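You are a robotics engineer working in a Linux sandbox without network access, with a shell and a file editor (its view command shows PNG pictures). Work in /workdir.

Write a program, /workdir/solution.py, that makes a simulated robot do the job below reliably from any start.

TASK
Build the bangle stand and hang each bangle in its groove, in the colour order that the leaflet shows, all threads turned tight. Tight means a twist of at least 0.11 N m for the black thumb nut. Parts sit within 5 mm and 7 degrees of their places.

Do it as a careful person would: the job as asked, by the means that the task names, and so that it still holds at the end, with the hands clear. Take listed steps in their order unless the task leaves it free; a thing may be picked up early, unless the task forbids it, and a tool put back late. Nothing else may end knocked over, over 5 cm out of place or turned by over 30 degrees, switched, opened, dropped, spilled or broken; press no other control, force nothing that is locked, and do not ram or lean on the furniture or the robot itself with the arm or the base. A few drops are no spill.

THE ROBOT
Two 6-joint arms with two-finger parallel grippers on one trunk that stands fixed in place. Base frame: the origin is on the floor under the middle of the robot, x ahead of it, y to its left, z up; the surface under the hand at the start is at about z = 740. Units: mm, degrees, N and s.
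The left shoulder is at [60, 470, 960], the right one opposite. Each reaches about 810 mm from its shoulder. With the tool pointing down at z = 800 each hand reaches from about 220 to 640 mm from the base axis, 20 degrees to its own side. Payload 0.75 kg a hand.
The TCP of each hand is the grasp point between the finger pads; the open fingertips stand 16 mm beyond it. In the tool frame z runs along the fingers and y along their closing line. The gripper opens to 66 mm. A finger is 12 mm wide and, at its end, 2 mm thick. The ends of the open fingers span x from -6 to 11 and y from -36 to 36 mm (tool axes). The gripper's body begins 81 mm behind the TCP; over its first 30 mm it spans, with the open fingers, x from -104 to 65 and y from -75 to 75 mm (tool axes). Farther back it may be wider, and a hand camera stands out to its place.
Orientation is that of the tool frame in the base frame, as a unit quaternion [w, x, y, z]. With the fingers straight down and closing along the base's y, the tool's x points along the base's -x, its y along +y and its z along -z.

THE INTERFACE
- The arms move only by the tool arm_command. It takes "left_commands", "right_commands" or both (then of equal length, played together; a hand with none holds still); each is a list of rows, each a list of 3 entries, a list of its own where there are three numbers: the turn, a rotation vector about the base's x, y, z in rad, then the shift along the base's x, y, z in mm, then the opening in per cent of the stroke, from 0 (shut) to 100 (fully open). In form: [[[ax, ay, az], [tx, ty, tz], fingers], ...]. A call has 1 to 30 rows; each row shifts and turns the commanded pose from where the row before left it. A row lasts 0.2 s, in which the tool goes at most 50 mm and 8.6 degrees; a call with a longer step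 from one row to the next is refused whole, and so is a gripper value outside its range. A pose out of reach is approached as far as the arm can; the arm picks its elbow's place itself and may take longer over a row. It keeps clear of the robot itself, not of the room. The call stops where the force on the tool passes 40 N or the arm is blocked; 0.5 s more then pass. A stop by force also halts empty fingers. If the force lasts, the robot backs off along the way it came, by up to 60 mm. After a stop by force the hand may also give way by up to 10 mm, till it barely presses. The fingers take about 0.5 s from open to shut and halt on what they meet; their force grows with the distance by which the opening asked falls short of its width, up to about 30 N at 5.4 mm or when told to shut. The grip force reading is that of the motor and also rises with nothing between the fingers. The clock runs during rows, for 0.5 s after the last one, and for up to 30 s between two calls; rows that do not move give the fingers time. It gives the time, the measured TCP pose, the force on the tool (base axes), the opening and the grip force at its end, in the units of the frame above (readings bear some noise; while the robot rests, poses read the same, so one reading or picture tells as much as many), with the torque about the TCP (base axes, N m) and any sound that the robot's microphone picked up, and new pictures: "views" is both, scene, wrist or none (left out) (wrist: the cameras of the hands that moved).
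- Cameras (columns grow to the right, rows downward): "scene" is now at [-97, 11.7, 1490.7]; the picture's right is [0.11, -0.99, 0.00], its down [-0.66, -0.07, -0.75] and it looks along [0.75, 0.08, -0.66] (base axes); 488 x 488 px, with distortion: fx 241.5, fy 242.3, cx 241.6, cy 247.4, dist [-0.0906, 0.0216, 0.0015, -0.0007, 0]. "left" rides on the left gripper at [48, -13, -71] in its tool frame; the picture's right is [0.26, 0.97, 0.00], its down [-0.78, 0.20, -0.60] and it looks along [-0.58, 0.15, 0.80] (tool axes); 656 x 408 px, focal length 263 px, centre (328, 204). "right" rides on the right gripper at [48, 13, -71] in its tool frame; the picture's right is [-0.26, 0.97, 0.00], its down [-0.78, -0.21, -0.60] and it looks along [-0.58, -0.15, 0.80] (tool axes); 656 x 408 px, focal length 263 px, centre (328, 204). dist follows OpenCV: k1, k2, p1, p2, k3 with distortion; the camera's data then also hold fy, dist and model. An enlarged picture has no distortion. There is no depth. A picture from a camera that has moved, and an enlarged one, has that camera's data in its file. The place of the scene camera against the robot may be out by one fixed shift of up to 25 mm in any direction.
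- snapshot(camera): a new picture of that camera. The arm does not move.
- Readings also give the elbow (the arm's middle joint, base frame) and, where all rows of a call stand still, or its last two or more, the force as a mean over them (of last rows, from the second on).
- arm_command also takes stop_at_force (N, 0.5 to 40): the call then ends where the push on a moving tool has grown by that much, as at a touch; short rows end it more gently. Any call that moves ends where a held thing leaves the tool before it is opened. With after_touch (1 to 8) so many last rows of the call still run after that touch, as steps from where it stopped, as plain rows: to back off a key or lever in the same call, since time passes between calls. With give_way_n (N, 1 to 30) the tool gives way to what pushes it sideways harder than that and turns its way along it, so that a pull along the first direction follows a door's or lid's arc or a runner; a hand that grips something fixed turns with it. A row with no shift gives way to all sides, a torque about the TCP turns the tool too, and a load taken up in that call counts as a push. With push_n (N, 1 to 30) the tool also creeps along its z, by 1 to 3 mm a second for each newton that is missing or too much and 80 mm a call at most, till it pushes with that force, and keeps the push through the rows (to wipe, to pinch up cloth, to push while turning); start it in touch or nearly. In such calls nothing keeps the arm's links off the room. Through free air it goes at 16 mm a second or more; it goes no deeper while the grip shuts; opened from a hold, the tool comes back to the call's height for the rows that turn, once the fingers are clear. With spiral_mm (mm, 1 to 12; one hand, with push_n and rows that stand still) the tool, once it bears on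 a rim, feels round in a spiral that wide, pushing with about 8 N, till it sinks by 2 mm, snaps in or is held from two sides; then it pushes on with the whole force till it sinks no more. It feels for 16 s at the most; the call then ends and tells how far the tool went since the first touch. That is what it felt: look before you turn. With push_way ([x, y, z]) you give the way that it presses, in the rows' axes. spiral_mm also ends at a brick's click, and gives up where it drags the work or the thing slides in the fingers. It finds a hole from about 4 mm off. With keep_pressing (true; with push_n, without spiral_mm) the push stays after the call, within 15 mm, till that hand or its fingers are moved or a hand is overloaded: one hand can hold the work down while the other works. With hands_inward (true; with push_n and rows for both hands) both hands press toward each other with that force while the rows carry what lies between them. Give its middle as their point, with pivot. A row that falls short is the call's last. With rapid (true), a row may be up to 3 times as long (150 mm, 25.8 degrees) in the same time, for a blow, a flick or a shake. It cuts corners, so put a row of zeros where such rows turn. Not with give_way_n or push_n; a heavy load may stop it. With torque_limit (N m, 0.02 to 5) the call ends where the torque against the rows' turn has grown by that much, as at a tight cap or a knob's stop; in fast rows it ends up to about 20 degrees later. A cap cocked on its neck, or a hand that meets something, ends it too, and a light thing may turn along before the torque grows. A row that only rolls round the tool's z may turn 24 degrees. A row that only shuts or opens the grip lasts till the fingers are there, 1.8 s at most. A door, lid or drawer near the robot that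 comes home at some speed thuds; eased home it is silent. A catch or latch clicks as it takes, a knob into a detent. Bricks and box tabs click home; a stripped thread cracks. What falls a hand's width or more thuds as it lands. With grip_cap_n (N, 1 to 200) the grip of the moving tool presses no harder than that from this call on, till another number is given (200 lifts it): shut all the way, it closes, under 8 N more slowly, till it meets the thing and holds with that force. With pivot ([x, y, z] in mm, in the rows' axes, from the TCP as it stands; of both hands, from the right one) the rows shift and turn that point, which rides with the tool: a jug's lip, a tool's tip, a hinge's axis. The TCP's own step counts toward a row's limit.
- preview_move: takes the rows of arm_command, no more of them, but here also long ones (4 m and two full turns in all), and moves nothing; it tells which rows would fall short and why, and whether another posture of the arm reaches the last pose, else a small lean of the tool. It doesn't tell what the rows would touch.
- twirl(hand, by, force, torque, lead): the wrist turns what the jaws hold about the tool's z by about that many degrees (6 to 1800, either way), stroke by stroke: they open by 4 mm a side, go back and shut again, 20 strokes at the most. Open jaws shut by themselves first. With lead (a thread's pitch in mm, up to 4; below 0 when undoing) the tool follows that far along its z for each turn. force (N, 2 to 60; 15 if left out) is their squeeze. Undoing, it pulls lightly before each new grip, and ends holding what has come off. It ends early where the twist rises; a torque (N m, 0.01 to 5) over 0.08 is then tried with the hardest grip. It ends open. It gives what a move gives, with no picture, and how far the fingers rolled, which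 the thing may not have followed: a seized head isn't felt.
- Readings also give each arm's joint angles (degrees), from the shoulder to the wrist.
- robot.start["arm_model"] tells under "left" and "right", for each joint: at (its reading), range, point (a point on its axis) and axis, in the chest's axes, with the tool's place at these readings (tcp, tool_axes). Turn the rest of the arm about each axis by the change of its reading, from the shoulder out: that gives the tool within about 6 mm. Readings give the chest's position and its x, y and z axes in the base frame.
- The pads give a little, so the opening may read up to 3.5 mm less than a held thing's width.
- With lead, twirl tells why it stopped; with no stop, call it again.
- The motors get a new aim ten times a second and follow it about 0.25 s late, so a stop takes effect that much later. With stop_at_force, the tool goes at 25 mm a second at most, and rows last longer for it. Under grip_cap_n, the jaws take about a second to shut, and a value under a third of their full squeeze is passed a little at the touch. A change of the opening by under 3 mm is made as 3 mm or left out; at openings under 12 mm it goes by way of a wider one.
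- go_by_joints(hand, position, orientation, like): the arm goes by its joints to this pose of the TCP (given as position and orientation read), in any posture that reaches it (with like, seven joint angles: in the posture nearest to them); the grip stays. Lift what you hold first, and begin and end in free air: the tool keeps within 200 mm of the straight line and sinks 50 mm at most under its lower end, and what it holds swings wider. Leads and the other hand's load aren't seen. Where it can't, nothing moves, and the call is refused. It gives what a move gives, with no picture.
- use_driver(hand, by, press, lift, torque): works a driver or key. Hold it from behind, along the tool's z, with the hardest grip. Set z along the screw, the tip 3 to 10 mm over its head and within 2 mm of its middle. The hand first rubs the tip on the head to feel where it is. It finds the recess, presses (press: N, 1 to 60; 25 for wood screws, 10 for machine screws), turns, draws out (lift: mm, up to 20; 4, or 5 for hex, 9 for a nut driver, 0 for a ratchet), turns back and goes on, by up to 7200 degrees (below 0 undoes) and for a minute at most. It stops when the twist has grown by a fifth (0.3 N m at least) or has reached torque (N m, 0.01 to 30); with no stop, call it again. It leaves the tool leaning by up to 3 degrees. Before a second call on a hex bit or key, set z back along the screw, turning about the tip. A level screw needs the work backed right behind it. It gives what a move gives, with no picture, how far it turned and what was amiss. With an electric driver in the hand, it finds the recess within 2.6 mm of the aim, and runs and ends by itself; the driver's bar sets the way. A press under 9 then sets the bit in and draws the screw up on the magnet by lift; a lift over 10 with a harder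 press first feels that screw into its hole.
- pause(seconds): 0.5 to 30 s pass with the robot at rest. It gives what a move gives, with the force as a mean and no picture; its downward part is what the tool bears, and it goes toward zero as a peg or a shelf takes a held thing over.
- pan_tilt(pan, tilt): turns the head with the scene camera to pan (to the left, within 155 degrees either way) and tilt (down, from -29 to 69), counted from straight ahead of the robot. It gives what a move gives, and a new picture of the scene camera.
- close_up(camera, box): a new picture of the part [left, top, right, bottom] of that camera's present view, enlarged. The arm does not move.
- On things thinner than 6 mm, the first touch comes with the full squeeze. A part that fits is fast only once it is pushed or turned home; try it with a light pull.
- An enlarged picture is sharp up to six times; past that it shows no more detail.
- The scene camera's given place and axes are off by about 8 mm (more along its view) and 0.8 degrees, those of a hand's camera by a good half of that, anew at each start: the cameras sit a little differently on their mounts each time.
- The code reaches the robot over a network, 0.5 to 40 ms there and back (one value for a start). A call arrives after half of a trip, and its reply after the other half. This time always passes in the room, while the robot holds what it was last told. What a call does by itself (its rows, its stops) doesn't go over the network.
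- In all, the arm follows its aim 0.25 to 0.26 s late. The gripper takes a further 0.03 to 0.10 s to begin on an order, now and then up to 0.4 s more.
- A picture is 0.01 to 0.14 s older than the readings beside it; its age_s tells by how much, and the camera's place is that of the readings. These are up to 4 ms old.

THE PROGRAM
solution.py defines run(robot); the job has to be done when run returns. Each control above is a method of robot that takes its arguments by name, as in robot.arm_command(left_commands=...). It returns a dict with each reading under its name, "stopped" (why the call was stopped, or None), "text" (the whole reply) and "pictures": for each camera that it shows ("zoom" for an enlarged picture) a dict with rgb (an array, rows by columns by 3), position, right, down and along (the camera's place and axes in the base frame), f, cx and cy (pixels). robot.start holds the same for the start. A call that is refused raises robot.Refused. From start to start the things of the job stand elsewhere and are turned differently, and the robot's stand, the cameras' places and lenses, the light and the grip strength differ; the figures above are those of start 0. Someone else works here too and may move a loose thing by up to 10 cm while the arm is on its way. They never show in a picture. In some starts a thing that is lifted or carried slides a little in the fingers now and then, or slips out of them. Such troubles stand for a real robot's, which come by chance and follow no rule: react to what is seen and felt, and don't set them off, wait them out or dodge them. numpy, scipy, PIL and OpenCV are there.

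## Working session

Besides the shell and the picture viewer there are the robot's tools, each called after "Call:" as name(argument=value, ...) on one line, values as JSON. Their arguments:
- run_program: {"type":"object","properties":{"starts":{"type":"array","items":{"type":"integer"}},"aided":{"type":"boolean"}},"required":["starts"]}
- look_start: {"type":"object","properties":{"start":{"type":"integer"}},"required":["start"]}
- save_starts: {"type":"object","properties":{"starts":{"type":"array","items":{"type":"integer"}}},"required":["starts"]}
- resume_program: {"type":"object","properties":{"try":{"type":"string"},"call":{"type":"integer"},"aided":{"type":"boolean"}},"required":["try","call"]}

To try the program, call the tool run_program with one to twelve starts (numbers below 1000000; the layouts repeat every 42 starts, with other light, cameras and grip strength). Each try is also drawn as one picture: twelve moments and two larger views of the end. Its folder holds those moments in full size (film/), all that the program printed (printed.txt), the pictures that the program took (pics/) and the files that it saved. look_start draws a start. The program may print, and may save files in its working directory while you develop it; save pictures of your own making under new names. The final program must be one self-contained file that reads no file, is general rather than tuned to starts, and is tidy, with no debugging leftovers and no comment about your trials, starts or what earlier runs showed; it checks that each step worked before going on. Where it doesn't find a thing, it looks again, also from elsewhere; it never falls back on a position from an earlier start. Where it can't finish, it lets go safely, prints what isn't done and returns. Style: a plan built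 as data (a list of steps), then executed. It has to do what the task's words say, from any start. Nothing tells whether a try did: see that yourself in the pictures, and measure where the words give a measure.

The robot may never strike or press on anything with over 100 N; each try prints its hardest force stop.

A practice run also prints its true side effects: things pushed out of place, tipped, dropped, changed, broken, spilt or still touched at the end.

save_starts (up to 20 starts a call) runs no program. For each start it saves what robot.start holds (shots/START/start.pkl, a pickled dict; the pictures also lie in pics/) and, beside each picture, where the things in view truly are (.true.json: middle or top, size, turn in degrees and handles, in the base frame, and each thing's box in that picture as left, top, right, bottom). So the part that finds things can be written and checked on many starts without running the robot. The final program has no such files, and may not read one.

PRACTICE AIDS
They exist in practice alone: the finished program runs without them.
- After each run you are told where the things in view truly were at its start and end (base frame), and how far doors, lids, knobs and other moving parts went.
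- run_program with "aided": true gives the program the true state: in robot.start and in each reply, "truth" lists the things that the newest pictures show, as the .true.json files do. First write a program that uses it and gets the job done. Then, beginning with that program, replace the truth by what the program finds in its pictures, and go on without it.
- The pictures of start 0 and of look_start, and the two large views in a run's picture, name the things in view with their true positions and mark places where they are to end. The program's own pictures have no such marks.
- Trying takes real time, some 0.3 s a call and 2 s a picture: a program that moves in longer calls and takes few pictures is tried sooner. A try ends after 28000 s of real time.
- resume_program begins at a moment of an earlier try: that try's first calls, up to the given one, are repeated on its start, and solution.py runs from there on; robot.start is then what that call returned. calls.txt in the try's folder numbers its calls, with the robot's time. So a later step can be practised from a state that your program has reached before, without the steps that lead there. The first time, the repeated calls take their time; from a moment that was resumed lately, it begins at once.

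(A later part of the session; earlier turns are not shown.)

```bash
cd /workdir; cat src/10_geometry.py src/20_kinematics.py src/25_solids.py
```

```text
"""Builds the bangle stand and hangs the bangles, by sight, with two soft arms."""

from collections import namedtuple
from contextlib import suppress
from functools import cached_property, lru_cache
from itertools import combinations, islice, product

import cv2
import numpy as np
from scipy import ndimage
from scipy.linalg import block_diag
from scipy.optimize import linear_sum_assignment
from scipy.spatial.transform import Rotation

# ---------------------------------------------------------------- geometry

EX, EY, EZ = np.eye(3)
IDENTITY = np.eye(4)
rad, deg, norm = np.radians, np.degrees, np.linalg.norm


class Trouble(Exception):
    """A step did not work out."""


def rot(vector):
    return Rotation.from_rotvec(vector).as_matrix()


def rotvec(matrix):
    return Rotation.from_matrix(matrix[:3, :3]).as_rotvec()


def frame(turn=None, place=None):
    out = IDENTITY.copy()
    if turn is not None:
        out[:3, :3] = turn
    if place is not None:
        out[:3, 3] = place
    return out


def spin(axis, angle):
    """The matrix that turns about a coordinate axis (0, 1 or 2)."""
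    out, i, j = IDENTITY[:3, :3].copy(), (axis + 1) % 3, (axis + 2) % 3
    out[i, i] = out[j, j] = np.cos(angle)
    out[j, i] = np.sin(angle)
    out[i, j] = -out[j, i]
    return out


def shift(x=0.0, y=0.0, z=0.0):
    return frame(None, [x, y, z])


def turned(x=0.0, y=0.0, z=0.0):
    return frame(spin(2, rad(z)) @ spin(1, rad(y)) @ spin(0, rad(x)))


def level(place, yaw=0.0):
    return frame(spin(2, rad(yaw)), place)


def tool_pose(place, yaw=0.0, tilt=0.0):
    """Fingers down, camera facing yaw, the fingers then swung that way by tilt."""
    return frame(spin(2, rad(yaw)) @ spin(1, np.pi - rad(tilt)), place)


def inv(pose):
    return frame(pose[:3, :3].T, -pose[:3, :3].T @ pose[:3, 3])


def put(pose, points):
    return np.asarray(points, float) @ pose[:3, :3].T + pose[:3, 3]


def unit(vectors):
    vectors = np.asarray(vectors, float)
    return vectors / np.maximum(norm(vectors, axis=-1, keepdims=True), 1e-12)


def yaw_of(vector):
    return deg(np.arctan2(vector[1], vector[0]))


def heading(yaw):
    return np.array([np.cos(rad(yaw)), np.sin(rad(yaw)), 0.0])


def wrap(angle):
    return (angle + 180) % 360 - 180


def angle_between(a, b):
    return deg(np.arccos(np.clip(unit(a) @ unit(b), -1, 1)))


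def turn_about(point, vector):
    turn = rot(vector)
    return frame(turn, point - turn @ point)


def twist(motion, point):
    """A rigid motion as its rotation vector and the shift of one point."""
    return np.r_[rotvec(motion), put(motion, point) - point]


def apart(a, b):
    """How far two poses are from each other, in mm and in degrees."""
    return norm(a[:3, 3] - b[:3, 3]), deg(norm(rotvec(a @ inv(b))))


def blend(a, b, share):
    return frame(rot(share * rotvec(b @ inv(a))) @ a[:3, :3], a[:3, 3] + share * (b[:3, 3] - a[:3, 3]))


def spread(turn, move, axes=IDENTITY):
    """The covariance of a twist, from deviations in degrees and mm along the axes of a frame."""
    deviations = np.r_[rad(np.broadcast_to(turn, 3)), np.broadcast_to(move, 3)]
    root = np.kron(np.eye(2), axes[:3, :3]) * deviations
    return root @ root.T


def first(item):
    return item[0]
# -------------------------------------------------------------- kinematics

SIDE = {"left": -1.0, "right": 1.0}
SHOULDER = {"left": np.array([60.0, 470.0, 960.0]), "right": np.array([60.0, -470.0, 960.0])}
ELBOW, FOREARM, HAND = np.array([59.6, 0.0, 300.0]), 300.0, 199.7
JOINT_RANGE = rad([[-170, 170], [-100, 67], [24, 165], [-170, 170], [8, 120], [-170, 170]])
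LINK_MASSES = [(1, 0.8, [20, 0, 210]), (2, 0.32, [0, 0, 105]), (3, 0.41, [0, 0, 50]),
               (4, 0.12, [0, 0, 45]), (5, 0.75, [-8, 0, 0])]

# Errors of an arm: joint zeros, base shift, base tilt, link lengths, sag per N m, camera mount.
ERROR_SD = np.r_[rad([1.5, 1.5, 2, 3, 2, 3]), [15, 15, 8], rad([0.8, 0.8]), [4, 4, 2],
                 rad([0.05, 0.15, 0.3, 0.4, 0.2]), rad([0.4, 0.4, 0.4]), [3, 3, 3]]
NO_ERROR = np.zeros(len(ERROR_SD))


def links(hand, q, error=NO_ERROR):
    """The frames of the six joints and of the tool."""
    side = SIDE[hand]
    steps = [(2, side, [0, 0, 0]), (1, 1, [0, 0, 0]), (1, 1, ELBOW + error[11] * EZ),
             (2, side, [0, 0, 200 + error[12]]), (1, 1, [0, 0, 100]), (2, side, [0, 0, 104.7 + error[13]])]
    pose = frame(spin(0, error[9]) @ spin(1, error[10]), SHOULDER[hand] + error[6:9])
    out = []
    for angle, (axis, sign, offset) in zip(q, steps):
        pose = pose @ frame(spin(axis, sign * angle), offset)
        out.append(pose)
    return out + [pose @ shift(z=95)]


def joint_axes(hand, frames):
    side = SIDE[hand]
    axes = [f[:3, i] * s for f, i, s in zip(frames, [2, 1, 1, 2, 1, 2], [side, 1, 1, side, 1, side])]
    return np.array(axes), np.array([f[:3, 3] for f in frames[:6]])


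def gravity_torque(hand, q):
    frames = links(hand, q)
    axes, points = joint_axes(hand, frames)
    torque = np.zeros(6)
    for link, mass, centre in LINK_MASSES:
        arms = put(frames[link], centre) - points[:link + 1]
        torque[:link + 1] += (axes[:link + 1] * np.cross(arms, -9.81e-3 * mass * EZ)).sum(1)
    return torque


def true_links(hand, q, error):
    return links(hand, q + error[:6] + np.r_[0, error[14:19]] * gravity_torque(hand, q), error)


def within_range(q, spare=0.0):
    return q is not None and (q > JOINT_RANGE[:, 0] + rad(spare)).all() and (q < JOINT_RANGE[:, 1] - rad(spare)).all()


def solve_joints(hand, pose):
    """Joint angles, elbow up, for a tool pose as the motors read it; None if it is too far."""
    side, upper = SIDE[hand], norm(ELBOW)
    wrist = pose[:3, 3] - HAND * pose[:3, 2] - SHOULDER[hand]
    cosine = (wrist @ wrist - upper ** 2 - FOREARM ** 2) / (2 * upper * FOREARM)
    if abs(cosine) >= 1:
        return None
    bend, kink = np.arccos(cosine), np.arctan2(ELBOW[0], ELBOW[2])
    waist = np.arctan2(wrist[1], wrist[0])
    shoulder = (np.arctan2(norm(wrist[:2]), wrist[2]) - kink
                - np.arctan2(FOREARM * np.sin(bend), upper + FOREARM * cosine))
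    rest = (spin(2, waist) @ spin(1, shoulder + bend + kink)).T @ pose[:3, :3]
    return np.array([side * waist, shoulder, bend + kink, side * np.arctan2(rest[1, 2], rest[0, 2]),
                     np.arccos(np.clip(rest[2, 2], -1, 1)), side * np.arctan2(rest[2, 1], -rest[2, 0])])




# ------------------------------------------------------------------ solids

# How an edge looks: the outline of a material, a crease in it, or the lip of a dark hole.
OUTLINE, CREASE, LIP = range(3)
GRAIN = 7.0      # the spacing of the surface points by which clearance is judged


def edge_rows(points, along, outward, kind):
    count = len(points)
    return np.c_[points, np.broadcast_to(along, (count, 3)), np.broadcast_to(outward, (count, 3)),
                 np.broadcast_to(kind, count)]


def stations(start, end, step):
    count = max(2, int(norm(np.subtract(end, start)) / step))
    return start + np.subtract(end, start) * ((np.arange(count) + 0.5) / count)[:, None]


def facing_edges(rows, eye):
    """Of rows [point, along, normal, normal], the edges that can be seen, as outlines or creases."""
    sight = unit(eye - rows[:, :3])
    one, two = (sight * rows[:, 6:9]).sum(1), (sight * rows[:, 9:12]).sum(1)
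    low, high = np.minimum(one, two), np.maximum(one, two)
    keep = (high > 0.04) & ((low < 0) | (low > 0.12))
    return edge_rows(rows[:, :3], rows[:, 3:6], rows[:, 6:9] + rows[:, 9:12], np.where(low > 0, CREASE, OUTLINE))[keep]


def slab(start, way, limit):
    """The stretch of lines start + t * way for which all their components stay under the limit."""
    way = np.where(np.abs(way) < 1e-9, 1e-9, way)
    t = (limit - start) / way
    return np.where(way < 0, t, 0).max(-1).clip(0), np.where(way > 0, t, 1).min(-1).clip(None, 1)


def convex_mask(pixels, size):
    corners = cv2.convexHull(np.round(np.clip(pixels, -3000, 3000) * 8).astype(np.int32))
    return cv2.fillConvexPoly(np.zeros(size[::-1], np.uint8), corners, 1, shift=3)


class Block:
    """A solid between two level rectangles, each given as (x from, x to, y from, y to, z)."""

    FACES = [(0, 1, 2, 3), (4, 5, 6, 7)] + [(i, (i + 1) % 4, (i + 1) % 4 + 4, i + 4) for i in range(4)]

    def __init__(self, bottom, top, step=3.0, open_ends=()):
        self.step, self.open_ends = step, open_ends
        self.corners = np.array([[r[i], r[j], r[4]] for r in (bottom, top)
                                 for i, j in ((0, 2), (1, 2), (1, 3), (0, 3))], float)
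        self.quads = quads = self.corners[np.array(self.FACES)]
        normals = unit(np.cross(quads[:, 2] - quads[:, 0], quads[:, 3] - quads[:, 1]))
        self.normals = normals * np.sign(((quads.mean(1) - self.corners.mean(0)) * normals).sum(1))[:, None]
        self.limits = (self.normals * quads[:, 0]).sum(1)

    @cached_property
    def rows(self):
        rows = []
        for a, b in combinations(range(6), 2):
            ends = self.corners[sorted(set(self.FACES[a]) & set(self.FACES[b]))]
            if len(ends) and a not in self.open_ends:
                points = stations(*ends, self.step)
                rows.append(np.c_[points, np.tile(np.r_[unit(ends[1] - ends[0]), self.normals[a], self.normals[b]],
                                                  (len(points), 1))])
        return np.vstack(rows)

    @cached_property
    def points(self):
        """Points on the faces; on broad faces, only along their sides."""
        faces = []
        for a, b, c, d in self.quads:
            counts = [int(norm(side) / GRAIN) + 2 for side in (b - a, d - a)]
            grid = np.linspace(np.linspace(a, b, counts[0]), np.linspace(d, c, counts[0]), counts[1])
            faces += [grid[[0, -1]], grid[:, [0, -1]]] if min(counts) > 12 else [grid]
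        return np.unique(np.vstack([face.reshape(-1, 3) for face in faces]).round(1), axis=0)

    def edges(self, eye):
        return facing_edges(self.rows, eye)

    def hides(self, points, ends, grow=-0.15):
        enter, leave = slab(points @ self.normals.T, (ends - points) @ self.normals.T, self.limits + grow)
        return leave > enter

    def gap(self, points):
        return (self.normals @ points.T - self.limits[:, None]).max(0)

    def mask(self, project, size):
        return convex_mask(project(self.corners), size)


def box(length, width, low, high, step=3.0, x=0.0, y=0.0):
    sides = (x - length / 2, x + length / 2, y - width / 2, y + width / 2)
    return Block(sides + (low,), sides + (high,), step)


class Tube:
    """A cylinder along one coordinate axis, with or without a bore. rims tells which ends show as edges."""

    def __init__(self, radius, low, high, bore=0.0, axis=2, step=3.0, rims=(-1, 1)):
        self.radius, self.low, self.high, self.bore, self.step = radius, low, high, bore, step
        self.axis, self.index = np.eye(3)[axis], axis
        out = self.spokes(step)
        self.rows = np.vstack([np.zeros((0, 12))] + [
            np.c_[r * out + z * self.axis, np.cross(self.axis, out), sign * out, np.tile(end * self.axis, (len(out), 1))]
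            for r, sign in ((radius, 1), (bore, -1)) for z, end in ((low, -1), (high, 1)) if r and end in rims])
        self.corners = np.vstack([radius * out + z * self.axis for z in (low, high)])
        self.points = np.vstack([r * self.spokes(GRAIN) + z * self.axis for r in (radius, bore or radius / 2)
                                 for z in np.linspace(low, high, int((high - low) / GRAIN) + 2 if r == radius else 2)])

    def spokes(self, step):
        angles = np.linspace(0, 2 * np.pi, max(12, int(2 * np.pi * self.radius / step)), endpoint=False)
        return np.roll(np.c_[0 * angles, np.cos(angles), np.sin(angles)], self.index, 1)

    def flat(self, vectors):
        return vectors * (1 - self.axis)

    def edges(self, eye):
        rows, toward = [facing_edges(self.rows, eye)], self.flat(eye)
        if norm(toward) > 1.05 * self.radius:
            line = stations(self.low * self.axis, self.high * self.axis, self.step)
            for side in (-1, 1):
                out = spin(self.index, side * np.arccos(self.radius / norm(toward))) @ unit(toward)
                rows.append(edge_rows(line + self.radius * out, self.axis, out, OUTLINE))
        rows = np.vstack(rows)
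        return rows[~self.hides(rows[:, :3], eye)] if self.bore else rows

    def hides(self, points, ends, grow=-0.15):
        both, way = np.array([self.axis, -self.axis]).T, ends - points
        enter, leave = slab(points @ both, way @ both, np.array([self.high, -self.low]) + grow)
        start, way = self.flat(points), self.flat(way)
        square = np.maximum((way ** 2).sum(-1), 1e-9)
        middle = -(start * way).sum(-1) / square
        nearest = norm(start + middle[..., None] * way, axis=-1)
        outer, inner = (np.sqrt(np.maximum(r ** 2 - nearest ** 2, 0) / square)
                        for r in (self.radius + grow, max(self.bore - grow, 0) * (self.bore > 0)))
        enter, leave = np.maximum(enter, middle - outer), np.minimum(leave, middle + outer)
        return (leave > enter) & ((enter < middle - inner) | (leave > middle + inner))

    def gap(self, points):
        along, out = points @ self.axis, norm(self.flat(points), axis=-1)
        return np.max([along - self.high, self.low - along, out - self.radius,
                       self.bore - out if self.bore else out - self.radius], axis=0)

    def mask(self, project, size):
        mask = convex_mask(project(self.corners), size)
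        if self.bore:
            near, far = (convex_mask(project(self.bore * self.spokes(self.step) + z * self.axis), size)
                         for z in (self.low, self.high))
            mask &= 1 - (near & far)
        return mask


def hole_lips(centre, width, step=3.0):
    rows = []
    for (along, across), side in product(((EX, EY), (EY, EX)), (-1, 1)):
        middle = np.array(centre) + side * across * width / 2
        rows.append(edge_rows(stations(middle - 0.4 * width * along, middle + 0.4 * width * along, step),
                              along, -side * across, LIP))
    return np.vstack(rows)


# Solids of one material. hue is the colour direction in which it stands out, if it has one;
# marks gives further edges for a place of the eye.
Skin = namedtuple("Skin", "solids material hue marks", defaults=(None, None))


class Shape:
    """A body made of skins. hull is a plainer form of it, by which it hides and touches other things."""

    def __init__(self, *skins, hull=None):
        self.skins = skins
        self.solids = [solid for skin in skins for solid in skin.solids] or hull
        self.hull = hull or self.solids
        self.corners = np.vstack([solid.corners for solid in self.hull])
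        self.middle = (self.corners.min(0) + self.corners.max(0)) / 2
        self.radius = norm(self.corners - self.middle, axis=1).max()

    @cached_property
    def points(self):
        return np.vstack([solid.points for solid in self.solids])

    def edges(self, skin, eye):
        """The edges of one skin that the body itself does not hide."""
        groups = [solid.edges(eye) for solid in skin.solids]
        rows = np.vstack(groups)
        points, keep = rows[:, :3] + 0.4 * unit(eye - rows[:, :3]), np.ones(len(rows), bool)
        for solid in self.solids:
            own = np.repeat([solid is owner for owner in skin.solids], [len(group) for group in groups])
            keep &= own | ~solid.hides(points, eye)
        return np.vstack([rows[keep]] + ([skin.marks(eye)] if skin.marks else []))

    def hides(self, points, ends, grow=-0.15):
        return np.any([solid.hides(points, ends, grow) for solid in self.hull], axis=0)

    def gap(self, points):
        return min(solid.gap(points).min() for solid in self.hull)


def mask_of(solids, pose, project, size):
    return np.bitwise_or.reduce([solid.mask(lambda points: project(put(pose, points)), size) for solid in solids])
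```

```bash
cd /workdir; cat src/30_vision.py src/40_parts.py
```

```text
# ------------------------------------------------------------------ vision

EXACT = spread(1e-3, 1e-2)
WOOD_HUE, DARK_HUE = np.array([1.0, 0.0, -1.0]), np.full(3, -0.5)


def camera_pose(picture):
    u, _, vt = np.linalg.svd(np.array([picture["right"], picture["down"], picture["along"]]).T)
    return frame(u @ vt, picture["position"])


def white_point(rgb):
    pixels = rgb[::4, ::4].reshape(-1, 3).astype(float)
    light = pixels.mean(1)
    plain = (light > 90) & (pixels.max(1) < 250) & (np.ptp(pixels, axis=1) < 0.25 * light)
    return np.median(pixels[plain] / light[plain, None], axis=0) if plain.sum() > 100 else np.ones(3)


def sample(image, pixels):
    grid = pixels.reshape(pixels.shape[0], -1, 2).astype(np.float32)
    out = cv2.remap(image, grid[..., 0], grid[..., 1], cv2.INTER_LINEAR, borderMode=cv2.BORDER_REPLICATE)
    return out.reshape(pixels.shape[:-1] + image.shape[2:])


def plane_points(pose, half, step):
    """A grid on the x-y plane of a frame, with its rows along y."""
    x, y = np.meshgrid(*(np.arange(-int(h / step), int(h / step) + 1) * step for h in np.broadcast_to(half, 2)))
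    return put(pose, np.stack([x, y, 0 * x], -1))


class View:
    """A picture without distortion, white balanced. slack is the covariance of its camera's pose."""

    def __init__(self, picture, pose, white):
        self.pose, self.f, self.slack = pose, picture["f"], EXACT
        self.centre = np.array([picture["cx"], picture["cy"]]) - 0.5
        self.image = cv2.GaussianBlur((picture["rgb"] / white).astype(np.float32), (0, 0), 0.7)
        self.size = np.array(self.image.shape[1::-1])
        self.blind = np.zeros(self.image.shape[:2], np.uint8)

    @property
    def eye(self):
        return self.pose[:3, 3]

    def depth(self, points):
        return (np.asarray(points) - self.eye) @ self.pose[:3, 2]

    def project(self, points):
        local = put(inv(self.pose), points)
        return self.centre + self.f * local[..., :2] / np.maximum(local[..., 2:], 1e-3)

    def rays(self, pixels):
        flat = (np.asarray(pixels, float) - self.centre) / self.f
        return np.concatenate([flat, np.ones(flat.shape[:-1] + (1,))], -1) @ self.pose[:3, :3].T

    def onto(self, points, height):
        """Where the lines of sight through these points cross a level plane."""
        rays = points - self.eye
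        return self.eye + rays * (height - self.eye[2]) / np.minimum(rays[..., 2:], -1)

    def shows(self, pixels, margin=3):
        inside = ((pixels >= margin) & (pixels <= self.size - 1 - margin)).all(-1)
        index = np.clip(np.round(pixels), 0, self.size - 1).astype(int)
        return inside & (self.blind[index[..., 1], index[..., 0]] == 0)

    def cover(self, shape, pose, grow):
        """Mark as blind what a shape hides."""
        ray = put(pose, shape.middle) - self.eye
        span = np.arcsin(min(1.0, shape.radius / norm(ray))) + np.arctan(norm(self.size) / 2 / self.f)
        if angle_between(ray, self.rays(self.size / 2)) > deg(span) + 5:
            return
        columns, rows = np.meshgrid(np.arange(1.5, self.size[0], 4), np.arange(1.5, self.size[1], 4))
        ends = put(inv(pose), self.eye + 3000 * self.rays(np.stack([columns, rows], -1)))
        hidden = shape.hides(ends, put(inv(pose), self.eye), grow).astype(np.uint8)
        self.blind |= cv2.resize(hidden, tuple(self.size), interpolation=cv2.INTER_NEAREST)

    def plan(self, pose, half, step):
        """The picture as it falls on the x-y plane of a frame, and where it is valid."""
        pixels = self.project(plane_points(pose, half, step))
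        return sample(self.image, pixels), self.shows(pixels)

    def overlaps(self, shape, pose, other, place):
        """Whether two shapes may overlap in this view."""
        rays = [put(pose, shape.middle) - self.eye, put(place, other.middle) - self.eye]
        spans = [np.arcsin(min(1.0, body.radius / norm(ray))) for body, ray in zip((shape, other), rays)]
        return angle_between(*rays) < deg(sum(spans))


def edge_peaks(view, skin, points, along, outward, kind, reach):
    """For each model edge point, the picture edge found along its normal within reach pixels."""
    pixel = view.project(points)
    tangent = unit(view.project(points + 0.1 * along) - pixel)
    normal = tangent[:, ::-1] * [-1, 1]
    normal *= np.where(((view.project(points + 0.1 * outward) - pixel) * normal).sum(1) < 0, -1, 1)[:, None]
    step = 0.5 if reach <= 6 else 1.0
    offsets = np.arange(-reach - 4, reach + 4.01, step)
    grid = (pixel[:, None, None] + offsets[None, :, None, None] * normal[:, None, None]
            + np.array([-1.5, 0, 1.5])[None, None, :, None] * tangent[:, None, None])
    colour = sample(view.image, grid).mean(2)

    def beside(values, pixels):
        return np.roll(values, -int(pixels / step), axis=1)

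    drop = beside(colour, -1) - beside(colour, 1)
    inner, outer, matter = beside(colour, -3), beside(colour, 3), skin.material(colour)
    own, other = beside(matter, -3), beside(matter, 3)
    if skin.hue is None:
        outline, differs = 0.5 * norm(drop, axis=-1), ~other | (norm(outer - inner, axis=-1) > 30)
    else:
        outline, differs = drop @ skin.hue, outer @ skin.hue < inner @ skin.hue - 0.4 * np.abs(inner @ skin.hue)
    kind = kind[:, None]
    strength = np.choose(kind, [outline, 0.5 * np.abs(drop.mean(-1)), 0.5 * drop.mean(-1)])
    fits = own & np.choose(kind, [differs, other, outer.mean(-1) < 0.75 * inner.mean(-1)])
    peak = (strength >= beside(strength, step)) & (strength > beside(strength, -step)) & (strength > 3)
    score = np.where(peak & fits & (np.abs(offsets) <= reach),
                     np.minimum(strength, 25) * np.exp(-0.5 * (offsets / reach) ** 2), 0)
    row, best = np.arange(len(points)), score.argmax(1)
    before, here, after = (strength[row, best + i] for i in (-1, 0, 1))
    fine = np.clip(0.5 * (before - after) / np.minimum(before - 2 * here + after, -1e-6), -1, 1)
    found = pixel + (offsets[best] + step * fine)[:, None] * normal
    return found, normal, (score[row, best] > 0) & view.shows(found)


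def visible_edges(shape, skin, pose, view, others, margin):
    rows = shape.edges(skin, put(inv(pose), view.eye))
    points = put(pose, rows[:, :3])
    keep = (view.depth(points) > 20) & view.shows(view.project(points), -margin)
    rows, points = rows[keep], points[keep]
    keep, sight = np.ones(len(rows), bool), unit(points - view.eye)
    for other, place in others:
        if view.overlaps(shape, pose, other, place):
            back = inv(place)
            keep &= ~other.hides(put(back, points - 2 * sight), put(back, view.eye), 0.7)
            if other.skins and other.skins[0].material is skin.material:
                for solid in other.skins[0].solids:
                    before = solid.hides(put(back, points), put(back, points + 600 * sight))
                    rows[before & (rows[:, 9] == OUTLINE), 9] = CREASE
    return rows[keep]


class Guess:
    """A shape at a supposed pose. doubt is the covariance of its twist about a point.

    After a match, share tells how much of its visible outline was found, and count at how many edge points.
    """

    def __init__(self, shape, pose, doubt, about=None):
        self.shape, self.start, self.doubt, self.motion = shape, pose, doubt, IDENTITY
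        self.about = pose[:3, 3] if about is None else about
        self.share, self.count, self.info = 0.0, 0, None

    @property
    def pose(self):
        return self.motion @ self.start

    def fit(self, views, others=(), reaches=(12, 6, 3, 2)):
        match([self], views, others, reaches)
        return self


def traces(guesses, view, drift, others, reach):
    """The picture edges near those of the guessed shapes; reach is in units of at least a pixel and half a mm."""
    for number, guess in enumerate(guesses):
        pose = drift @ guess.pose
        grain = np.clip(view.f / max(view.depth(put(pose, guess.shape.middle)), 50) / 2, 1, 3)
        pixels = max(3, round(reach * grain))
        around = [(shape, drift @ place)
                  for shape, place in list(others) + [(g.shape, g.pose) for g in guesses if g is not guess]]
        for skin in guess.shape.skins:
            rows = visible_edges(guess.shape, skin, pose, view, around, pixels - 6)
            if len(rows):
                turn, kind = pose[:3, :3].T, rows[:, 9].astype(int)
                found, normal, good = edge_peaks(view, skin, put(pose, rows[:, :3]), rows[:, 3:6] @ turn,
                                                 rows[:, 6:9] @ turn, kind, pixels)
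                yield number, rows[good, :3], kind[good], found[good], normal[good] / grain, (kind == OUTLINE).sum()


def match(guesses, views, others=(), reaches=(12, 6, 3, 2)):
    """Move the guesses, and the views within their slack, till the shapes' edges lie on those in the pictures.

    others are (shape, pose) pairs that may be in the way. Returns, for each view, the motion that takes true
    places to where that view shows them.
    """
    drifts = [Guess(None, IDENTITY, view.slack, guesses[0].about) for view in views]
    unknowns = guesses + drifts
    prior = block_diag(*[np.linalg.inv(unknown.doubt) for unknown in unknowns])
    for reach in reaches:
        seen = [(index, view, trace) for index, (view, drift) in enumerate(zip(views, drifts), len(guesses))
                for trace in traces(guesses, view, drift.motion, others, reach)]
        for step in range(5):
            scale, tally = max(0.5, 0.5 * reach * 0.6 ** step), np.zeros((len(guesses), 3), int)
            centres = [put(unknown.motion, unknown.about) for unknown in unknowns]
            info = np.zeros_like(prior)
            push = -prior @ np.concatenate([twist(unknown.motion, unknown.about) for unknown in unknowns])
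            for index, view, (number, points, kind, found, normal, outlines) in seen:
                points = put(unknowns[index].motion @ guesses[number].pose, points)
                local = put(inv(view.pose), points)
                miss = ((found - view.project(points)) * normal).sum(1)
                slope = np.c_[normal, -(normal * local[:, :2]).sum(1) / local[:, 2]] * view.f / local[:, 2:]
                slope = slope @ view.pose[:3, :3].T
                slope = np.hstack([np.c_[np.cross(points - centres[i], slope), slope] for i in (number, index)])
                weight = np.where(kind == LIP, 0.3, 1) / (1 + (miss / scale) ** 2) ** 2 / max(1, scale) ** 2
                used = np.r_[6 * number:6 * number + 6, 6 * index:6 * index + 6]
                info[np.ix_(used, used)] += slope.T @ (slope * weight[:, None])
                push[used] += slope.T @ (weight * miss)
                close = np.abs(miss) < 1.5
                tally[number] += close.sum(), (close & (kind == OUTLINE)).sum(), outlines
            changes = np.linalg.solve(info + prior, push).reshape(-1, 6)
            for unknown, centre, change in zip(unknowns, centres, changes):
                unknown.motion = frame(None, change[3:]) @ turn_about(centre, change[:3]) @ unknown.motion
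    for number, (guess, (count, hits, outlines)) in enumerate(zip(guesses, tally)):
        guess.count, guess.share = count, hits / max(outlines, 1)
        guess.info = info[6 * number:6 * number + 6, 6 * number:6 * number + 6]
    return [drift.motion for drift in drifts]


def slide_onto(shape, pose, view, reach):
    """The pose swung about the camera so that the shape covers most of its material, within reach pixels."""
    shrink, skin = max(1.0, reach / 20), shape.skins[0]
    size = (view.size / shrink).astype(int)
    mask = mask_of(skin.solids, pose, lambda points: view.project(points) / shrink, size)
    template = 2.0 * mask - cv2.dilate(mask, np.ones((11, 11), np.uint8))
    score = np.where(skin.material(view.image), 1.0, np.where(view.image.mean(-1) > 60, -1.0, 0)) * (view.blind == 0)
    pad = int(reach / shrink)
    score = np.pad(cv2.resize(score, tuple(size), interpolation=cv2.INTER_AREA), pad)
    fits = cv2.matchTemplate(score.astype(np.float32), template.astype(np.float32), cv2.TM_CCORR)
    fits *= 1 - 0.03 * (np.mgrid[-1:1:fits.shape[0] * 1j, -1:1:fits.shape[1] * 1j] ** 2).sum(0)
    moved = (np.array(cv2.minMaxLoc(fits)[3]) - pad) * shrink
    middle = np.argwhere(mask).mean(0)[::-1] * shrink if mask.any() else view.centre
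    return turn_about(view.eye, np.cross(unit(view.rays(middle)), unit(view.rays(middle + moved)))) @ pose


def evidence(view, skin, others, distance):
    """A map of a skin's material: 1 where it shows, 0 where it does not, between where known things may hide it."""
    shown, hidden = skin.material(view.image) & (view.blind == 0), view.blind > 0
    if skin.hue is DARK_HUE:
        grey, size = view.image.mean(-1), int(min(36 * view.f / distance, 250))
        shown &= grey < 0.48 * cv2.blur(cv2.morphologyEx(grey, cv2.MORPH_CLOSE, np.ones((size, size))), (size, size))
    for shape, pose in others:
        if shape.skins and view.depth(put(pose, shape.corners)).min() > 20:
            hidden |= mask_of(shape.solids, pose, view.project, view.size) > 0
            for theirs in shape.skins:
                if theirs.material is skin.material:
                    shown &= cv2.dilate(mask_of(theirs.solids, pose, view.project, view.size), np.ones((5, 5))) == 0
    return np.where(shown, 1.0, 0.4 * hidden).astype(np.float32)


def templates(shape, pose, view, centre, step):
    """For each skin, its picture on the level plane through centre, less a band around the whole shape."""
    half = int(np.abs(view.onto(put(pose, shape.corners), centre[2]) - centre).max().clip(0, 300) / step) + 7
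    masks = [mask_of(skin.solids, pose, lambda points: (view.onto(points, centre[2]) - centre)[:, :2] / step + half,
                     [2 * half + 1] * 2) for skin in shape.skins]
    whole = np.bitwise_or.reduce(masks)
    band = cv2.dilate(whole, cv2.getStructuringElement(cv2.MORPH_ELLIPSE, (9, 9))) - whole
    insides = [mask * (np.sum(masks, axis=0) == 1) for mask in masks]
    areas = np.array([max(inside.sum(), 1) for inside in insides], float)
    return [(np.sqrt(area) / np.sqrt(areas).sum() * (inside / area - band / max(band.sum(), 1))).astype(np.float32)
            for inside, area in zip(insides, areas)]


def likeness(view, shape, poses, others=()):
    """For each pose, how much more of the shape's materials shows inside its outline than around it."""
    maps, scores = [evidence(view, skin, others, view.depth(poses[0][:3, 3])) for skin in shape.skins], []
    for pose in poses:
        centre = put(pose, shape.middle)
        patterns = templates(shape, pose, view, centre, 1.0)
        pixels = view.project(plane_points(level(centre), len(patterns[0]) // 2, 1.0))
        scores.append(sum((sample(image, pixels) * pattern).sum() for image, pattern in zip(maps, patterns)))
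    return np.array(scores)


def search(view, shape, rests, centre, reach, others=(), count=3):
    """Where a shape may lie on the level through centre and within reach of it: (likeness, pose), best first.

    A rest is a way to lie, as a pose over the support and the turns about the vertical that are worth trying.
    """
    maps = [evidence(view, skin, others, norm(centre - view.eye)) for skin in shape.skins]
    step, peaks = float(np.clip(shape.radius / 20, 1, 2.5)), []
    for rest, yaws in rests:
        middle = put(rest, shape.middle)
        tiles = int(reach * np.ptp(put(rest, shape.corners)[:, 2]) / (9 * norm(centre - view.eye))) + 1
        half = reach / tiles
        border = int(1.5 * shape.radius / step) + 8
        for x, y in product(np.linspace(half - reach, reach - half, tiles), repeat=2):
            spot = centre + [x, y, middle[2]]
            points = plane_points(level(spot), half + border * step, step)
            pixels, inner = view.project(points), np.s_[border:-border, border:-border]
            plans = [np.where(view.shows(pixels, 0), sample(image, pixels), np.float32(0.4)) for image in maps]
            if max(plan.max() for plan in plans) < 0.9:
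                continue
            poses = [level(spot, yaw) @ shift(*-middle) @ rest for yaw in yaws]
            scores = np.array([sum(cv2.filter2D(plan, -1, pattern)[inner] for plan, pattern
                                   in zip(plans, templates(shape, pose, view, spot, step))) for pose in poses])
            best = scores.max(0)
            for row, column in np.argwhere((best > 0.2) & (best == cv2.dilate(best, np.ones((15, 15))))):
                pose = shift(*points[inner][row, column] - spot) @ poses[scores[:, row, column].argmax()]
                peaks.append((float(best[row, column]), pose))
    return sorted(peaks, key=first, reverse=True)[:count]


def find_rectangle(view, material, half, inner, outer, around, reach, step, yaws):
    """How well and where a level rectangle fits near a pose; its material reaches inner mm in from its sides."""
    size = int((norm(half) + outer) / step) + 1
    points = plane_points(around, np.add(reach, size * step), step)
    pixels, best = view.project(points), (-np.inf, None)
    shown = (material(sample(view.image, pixels)) & view.shows(pixels)).astype(np.float32)
    for yaw in yaws:
        beyond = (np.abs(plane_points(turned(z=-yaw), size * step + 0.1, step)[..., :2]) - half).max(-1)
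        inside = (beyond < 0) & (beyond >= -inner)
        band = (beyond < outer) & (beyond >= -inner - outer) & ~inside
        template = (inside / inside.sum() - band / band.sum()).astype(np.float32)
        _, score, _, (column, row) = cv2.minMaxLoc(cv2.matchTemplate(shown, template, cv2.TM_CCORR))
        best = max(best, (score, level(points[row + size, column + size], yaw_of(around[:3, 0]) + yaw)), key=first)
    return best


def find_line(view, around, half, yaws, response):
    """The frame, turned about a pose, along whose y axis a response of the picture is strongest, and that strength."""
    best = (-np.inf, None)
    for yaw in yaws:
        pose = around @ turned(z=yaw)
        colour, valid = view.plan(pose, half, 2.0)
        strength = np.median(response(colour.mean(-1)) * valid, axis=0)[5:-5]
        best = max(best, (strength.max(), pose @ shift(x=2.0 * strength.argmax() + 10 - half[0])), key=first)
    return best


# ------------------------------------------------------------------- parts

TABLE, TRAY_FLOOR, FOOT_TOP, WALL_Y = 740.0, 748.0, 764.0, -610.0
FINGERTIP, PAD_X = 16.0, 2.7


def hsv(colour):
    return np.moveaxis(cv2.cvtColor(colour.astype(np.float32), cv2.COLOR_RGB2HSV), -1, 0)


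def paint(hue, width, least, most=1.01):
    """The test for a colour: its hue within a width, and its saturation within bounds."""
    def material(colour):
        own, saturation, value = hsv(colour)
        return (np.abs(wrap(own - hue)) < width) & (saturation > least) & (saturation < most) & (value > 30)
    return material


def is_black(colour):
    return colour.max(-1) < 80


def is_white(colour):
    return (colour.min(-1) > 100) & (colour.min(-1) > 0.9 * colour.max(-1))


def is_steel(colour):
    return colour[..., 0] - colour[..., 2] < 0.14 * colour.max(-1)


is_wood, is_cream, is_velvet = paint(31, 17, 0.22, 0.68), paint(45, 30, 0.085, 0.24), paint(262, 26, 0.09, 0.32)
BANGLE_PAINT = {"red": paint(1, 11, 0.45), "orange": paint(24, 11, 0.66), "yellow": paint(49, 11, 0.62),
                "green": paint(115, 28, 0.33), "teal": paint(179, 20, 0.33), "blue": paint(224, 18, 0.38),
                "purple": paint(275, 22, 0.35), "pink": paint(333, 15, 0.25), "white": is_white, "black": is_black}


def finger(side, width, reach):
    """The last stretch of a finger, in the tool's frame."""
    inner = side * width / 2
    return Block((-2.35 - 0.32 * reach, 7.75 + 0.2 * reach, inner + side * 0.083 * reach,
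                  inner + side * (1.6 + 0.435 * reach), FINGERTIP - reach),
                 (-2.35, 7.75, inner, inner + side * 1.6, FINGERTIP), reach / 16, open_ends=[0])


@lru_cache(maxsize=None)
def fingers(width):
    roots = [Block((-24, 28, side * (width / 2 + 4), side * (width / 2 + 28), -81),
                   (-18, 25, side * (width / 2 + 3), side * (width / 2 + 22), -24)) for side in (-1, 1)]
    return Shape(Skin([finger(side, width, 56) for side in (-1, 1)] + roots, is_black))


# The rest of a hand: the fingers' rail, the wrist, the motor and the camera.
PALM = {hand: Shape(Skin([box(36, 152, -88, -62), box(68, 50, -200, -85, x=-4), box(71, 44, -128, -86, x=-70.5),
                          box(51, 28, -86, -60, x=40.5, y=13 * side)], is_black)) for hand, side in SIDE.items()}
ARM_LINK = Shape(Skin([Tube(32, -20, 300, step=8)], is_black))

# Fixtures. A tray's frame is the middle of its floor, x away from the robot.
TRAY_HALF = np.array([130.5, 110.5])
TRAY = Shape(hull=[box(*2 * TRAY_HALF, -8, 0)])
POST_HOLDER = Shape(Skin([box(32, 190, 0, 24, x=102)], is_black))
POST_SLOTS = [shift(102, y, 2) for y in (-68, 0, 68)]
RACK = Shape(hull=[box(40, 200, 0, 16, x=x) for x in (11, -81)])
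RACK_SLOTS = [shift(x, y, 29) for x in (11, -81) for y in range(-84, 85, 42)]
SIGN_HOLDER = Shape(Skin([box(22, 82, 0, 12, x=102, y=-62)], is_wood, WOOD_HUE))
SIGN_SLOTS = [shift(102, -62, 2)]
LEAFLET = Shape(hull=[Block((0, 150, -220, 220, 0), (76, 78, -220, 220, 297))])

# The foot's frame: the middle of its top face, x from the sign's slot toward the tall post's hole.
HOLE_X = {"short": -64.0, "middling": 16.0, "tall": 96.0}
SLOT_X, HOLE_DEPTH, SLOT_DEPTH = -105.0, 18.0, 10.0
FOOT_HALF = np.array([120.0, 80.0])
FOOT_LIPS = np.vstack([hole_lips([x, 0, -1.2], 16.4) for x in HOLE_X.values()])
FOOT = Shape(Skin([box(*2 * FOOT_HALF, -21, 0, 4.0)], is_wood, WOOD_HUE, lambda eye: FOOT_LIPS))

POST_LENGTH = {"short": 102.0, "middling": 152.0, "tall": 202.0}
TENON, STUD, HUB, THREAD = 30.0, 14.0, 32.0, 6.0
ROLL_HALF = {"long": 105.0, "short": 67.0}
INNER, OUTER = 43.0, 81.0
HUB_LIPS = np.vstack([hole_lips([0, 0, side * 14.8], 10.4, 2.0) for side in (1, -1)])
BANGLE_RADIUS, BANGLE_BORE, GROOVE_RADIUS = 29.75, 25.0, 12.5

# What there is to know of a kind of part. lift is how far it has to rise out of its holder. gates are the heights
# over its place at which it enters something, and stop is the one at which pushing ends. flip turns it into the
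# other pose that looks most like its own. A round part has an axis.
Kind = namedtuple("Kind", "shape grasps symmetries rests lift gates stop flip axis", defaults=((), 0.0, None, None))

# A grasp: the tool's pose in the part's frame once it is held, what the gripper then reads, how wide it opens
# around the part, and a lean that the tool may have while taking it.
Grasp = namedtuple("Grasp", "cost pose width opening lean", defaults=(IDENTITY,))


def pinch(point, yaw, tilt, depth):
    """The tool's pose whose fingertips reach this deep past a point."""
    return tool_pose(point, yaw, tilt) @ shift(-PAD_X, 0, depth - FINGERTIP)


def rest(height, period, step, **turns):
    return shift(z=height) @ turned(**turns), np.arange(0, period, step)


def post_kind(length):
    """The frame is the middle of the lower end. Above the shoulder come the tenon and the stud."""
    shoulder = length - STUD - TENON
    shape = Shape(Skin([box(16, 16, 0, shoulder), box(10, 10, shoulder, shoulder + TENON - 1.2, 2.0)], is_wood, WOOD_HUE),
                  Skin([Tube(3, length - STUD, length - 0.8, step=1.0, rims=())], is_steel, -WOOD_HUE))
    grasps = [Grasp(0, pinch([0, 0, shoulder - 10], 0, tilt, 5), 15.0, 30) for tilt in range(-70, 71, 10)]
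    return Kind(shape, grasps, [turned(z=yaw) for yaw in range(0, 360, 90)],
                [rest(0, 90, 15), rest(8, 360, 5, x=90)], 40, [HOLE_DEPTH])


def roll_kind(half):
    """The frame is the middle of the hub, y along the roll and z along the hub's hole."""
    bounds = [HUB / 2] + [y + side * 11 for y in (INNER, OUTER) if y < half for side in (-1, 1)] + [half]
    velvet = [Tube(GROOVE_RADIUS if i % 2 else 15, *sorted([side * start, side * end]), axis=1, rims=[side] * (end == half))
              for i, (start, end) in enumerate(zip(bounds, bounds[1:])) for side in (-1, 1)]
    hub = box(HUB, HUB, -HUB / 2, HUB / 2, 2.0)
    shape = Shape(Skin([hub], is_wood, WOOD_HUE, lambda eye: HUB_LIPS[HUB_LIPS[:, 2] * unit(eye)[2] > 6]),
                  Skin(velvet, is_velvet), hull=[hub, Tube(15, -half, half, axis=1)])
    grasps = [Grasp(0, pinch([0, 0, 3], 90, tilt, 6), 31.2, 46) for tilt in range(-50, 51, 5)]
    return Kind(shape, grasps, [turned(y=over, z=yaw) for over in (0, 180) for yaw in (0, 180)],
                [rest(HUB / 2, 180, 5)], 55, [TENON + STUD, TENON], flip=turned(y=90))


def nut_kind():
    """The frame is the middle of the knurled head, z away from the collar."""
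    shape = Shape(Skin([Tube(10.8, -5, 5, step=1.5), Tube(7.5, -9, -5, step=1.5)], is_black, DARK_HUE))
    grasps = [Grasp(cost, pinch([0, 0, 0], 0, tilt, 4), 20.4, opening)
              for tilt in range(-140, 141, 10) for cost, opening in ((0, 33), (1.5, 27))]
    return Kind(shape, grasps, [turned(z=yaw) for yaw in range(0, 360, 12)],
                [rest(9, 1, 1), rest(10.8, 360, 15, x=90)], 45, [STUD - 2], THREAD,
                shift(z=-2) @ turned(x=180) @ shift(z=2), EZ)


def sign_kind():
    """The frame is the middle of the lower edge, with the print toward -x."""
    grasps = [Grasp((lean / 8) ** 2, pinch([0, 0, 39], yaw, tilt, 5), 3.0, 22,
                    turn_about([0, 0, FINGERTIP - 5], rad(lean) * EX))
              for yaw in (-90, 90) for tilt in range(-45, 46, 15) for lean in range(-24, 25, 4)]
    return Kind(Shape(Skin([box(4, 66, 0, 44, 2.0)], is_cream)), grasps, [IDENTITY],
                [rest(0, 180, 6), rest(2, 180, 6, y=90)], 30, [SLOT_DEPTH])


def bangle_kind(material):
    """The frame is the middle of the ring, y along its axis. It is held by its faces, or lying flat by its wall."""
    wall = (BANGLE_RADIUS + BANGLE_BORE) / 2
    grasps = [Grasp(0, pinch([0, 0, wall], 0, 0, 4.5), 11.2, 25)]
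    grasps += [Grasp(2, turned(x=90) @ pinch([0, wall, 2], 0, tilt, 3), 4.0, 18) for tilt in (-50, -40, 40, 50)]
    ring = Tube(BANGLE_RADIUS, -6, 6, BANGLE_BORE, axis=1)
    return Kind(Shape(Skin([ring], material, DARK_HUE if material is is_black else None)), grasps,
                [turned(y=roll) @ turned(z=yaw) for roll in range(0, 360, 8) for yaw in (0, 180)],
                [rest(BANGLE_RADIUS, 180, 10), rest(6, 1, 1, x=90)], 45, axis=EY)


def foot_kind():
    """It is too heavy to carry about. It is slid, pinched between an end face and the nearest hole."""
    grasps = [Grasp(cost + (tilt / 40) ** 2, pinch([x, 0, 0], yaw, tilt, 7 - abs(tilt) / 20), width, width + 13)
              for x, width, cost in ((-96.1, 46.8, 0), (112.1, 14.8, 0.5))
              for yaw in (-90, 90) for tilt in range(-30, 31, 15)]
    return Kind(FOOT, grasps, [IDENTITY], [], 0)


def likest(kind, pose, wanted):
    """Of the poses in which a part looks as it does in this one, the nearest to the one wanted."""
    pose = max((pose @ symmetry for symmetry in kind.symmetries), key=lambda twin: (twin * wanted)[:3, :3].sum())
    return pose if kind.axis is None else pose @ frame(rot(kind.axis * (kind.axis @ rotvec(inv(pose) @ wanted))))


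KINDS = {"foot": foot_kind(), "sign": sign_kind(), "nut": nut_kind(),
         **{f"{size} post": post_kind(length) for size, length in POST_LENGTH.items()},
         **{f"{size} roll": roll_kind(half) for size, half in ROLL_HALF.items()},
         **{f"{colour} bangle": bangle_kind(material) for colour, material in BANGLE_PAINT.items()}}

# The leaflet. Each tier has a post, a roll, and bangles in the grooves from the viewer's left to right.
GROOVES = (OUTER, INNER, -INNER, -OUTER)
TIERS = {"low": ("short", "long", ("red", "orange", "yellow", "green")),
         "middle": ("middling", "long", ("teal", "blue", "purple", "pink")),
         "top": ("tall", "short", (None, "white", "black", None))}

# A place takes a kind of part, at an offset from the part in another place.
Place = namedtuple("Place", "part parent offset")
PLACES = {
    "sign": Place("sign", "foot", shift(SLOT_X, 0, -SLOT_DEPTH)),
    **{f"{post} post": Place(f"{post} post", "foot", shift(HOLE_X[post], 0, -HOLE_DEPTH))
       for post, _, _ in TIERS.values()},
    **{f"{tier} roll": Place(f"{roll} roll", f"{post} post", shift(z=POST_LENGTH[post] - STUD - TENON + HUB / 2))
       for tier, (post, roll, _) in TIERS.items()},
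    **{f"{tier} nut": Place("nut", f"{post} post", shift(z=POST_LENGTH[post] - 3))
       for tier, (post, _, _) in TIERS.items()},
    **{f"{colour} bangle": Place(f"{colour} bangle", f"{tier} roll", shift(0, y, GROOVE_RADIUS - BANGLE_BORE))
       for distance in (INNER, OUTER) for tier, (_, _, colours) in TIERS.items()
       for colour, y in zip(colours, GROOVES) if colour and abs(y) == distance},
}
HOVER = 20.0     # how far a part waits before the place where it goes in or on


def on_foot(name):
    """The pose of a place in the foot's frame."""
    return IDENTITY if name == "foot" else on_foot(PLACES[name].parent) @ PLACES[name].offset


def way_in(name):
    """In a place's own frame, where the part's way ends while it is held, and where that way begins."""
    place = PLACES[name]
    kind = KINDS[place.part]
    if kind.gates:
        return kind.stop * EZ, (kind.gates[0] + HOVER) * EZ
    groove, end = place.offset[1, 3], KINDS[PLACES[place.parent].part].shape.corners[:, 1].max()
    centred = (BANGLE_BORE - GROOVE_RADIUS + 1.5) * EZ
    return centred, centred + (np.sign(groove) * (end + HOVER + 2) - groove) * EY
```

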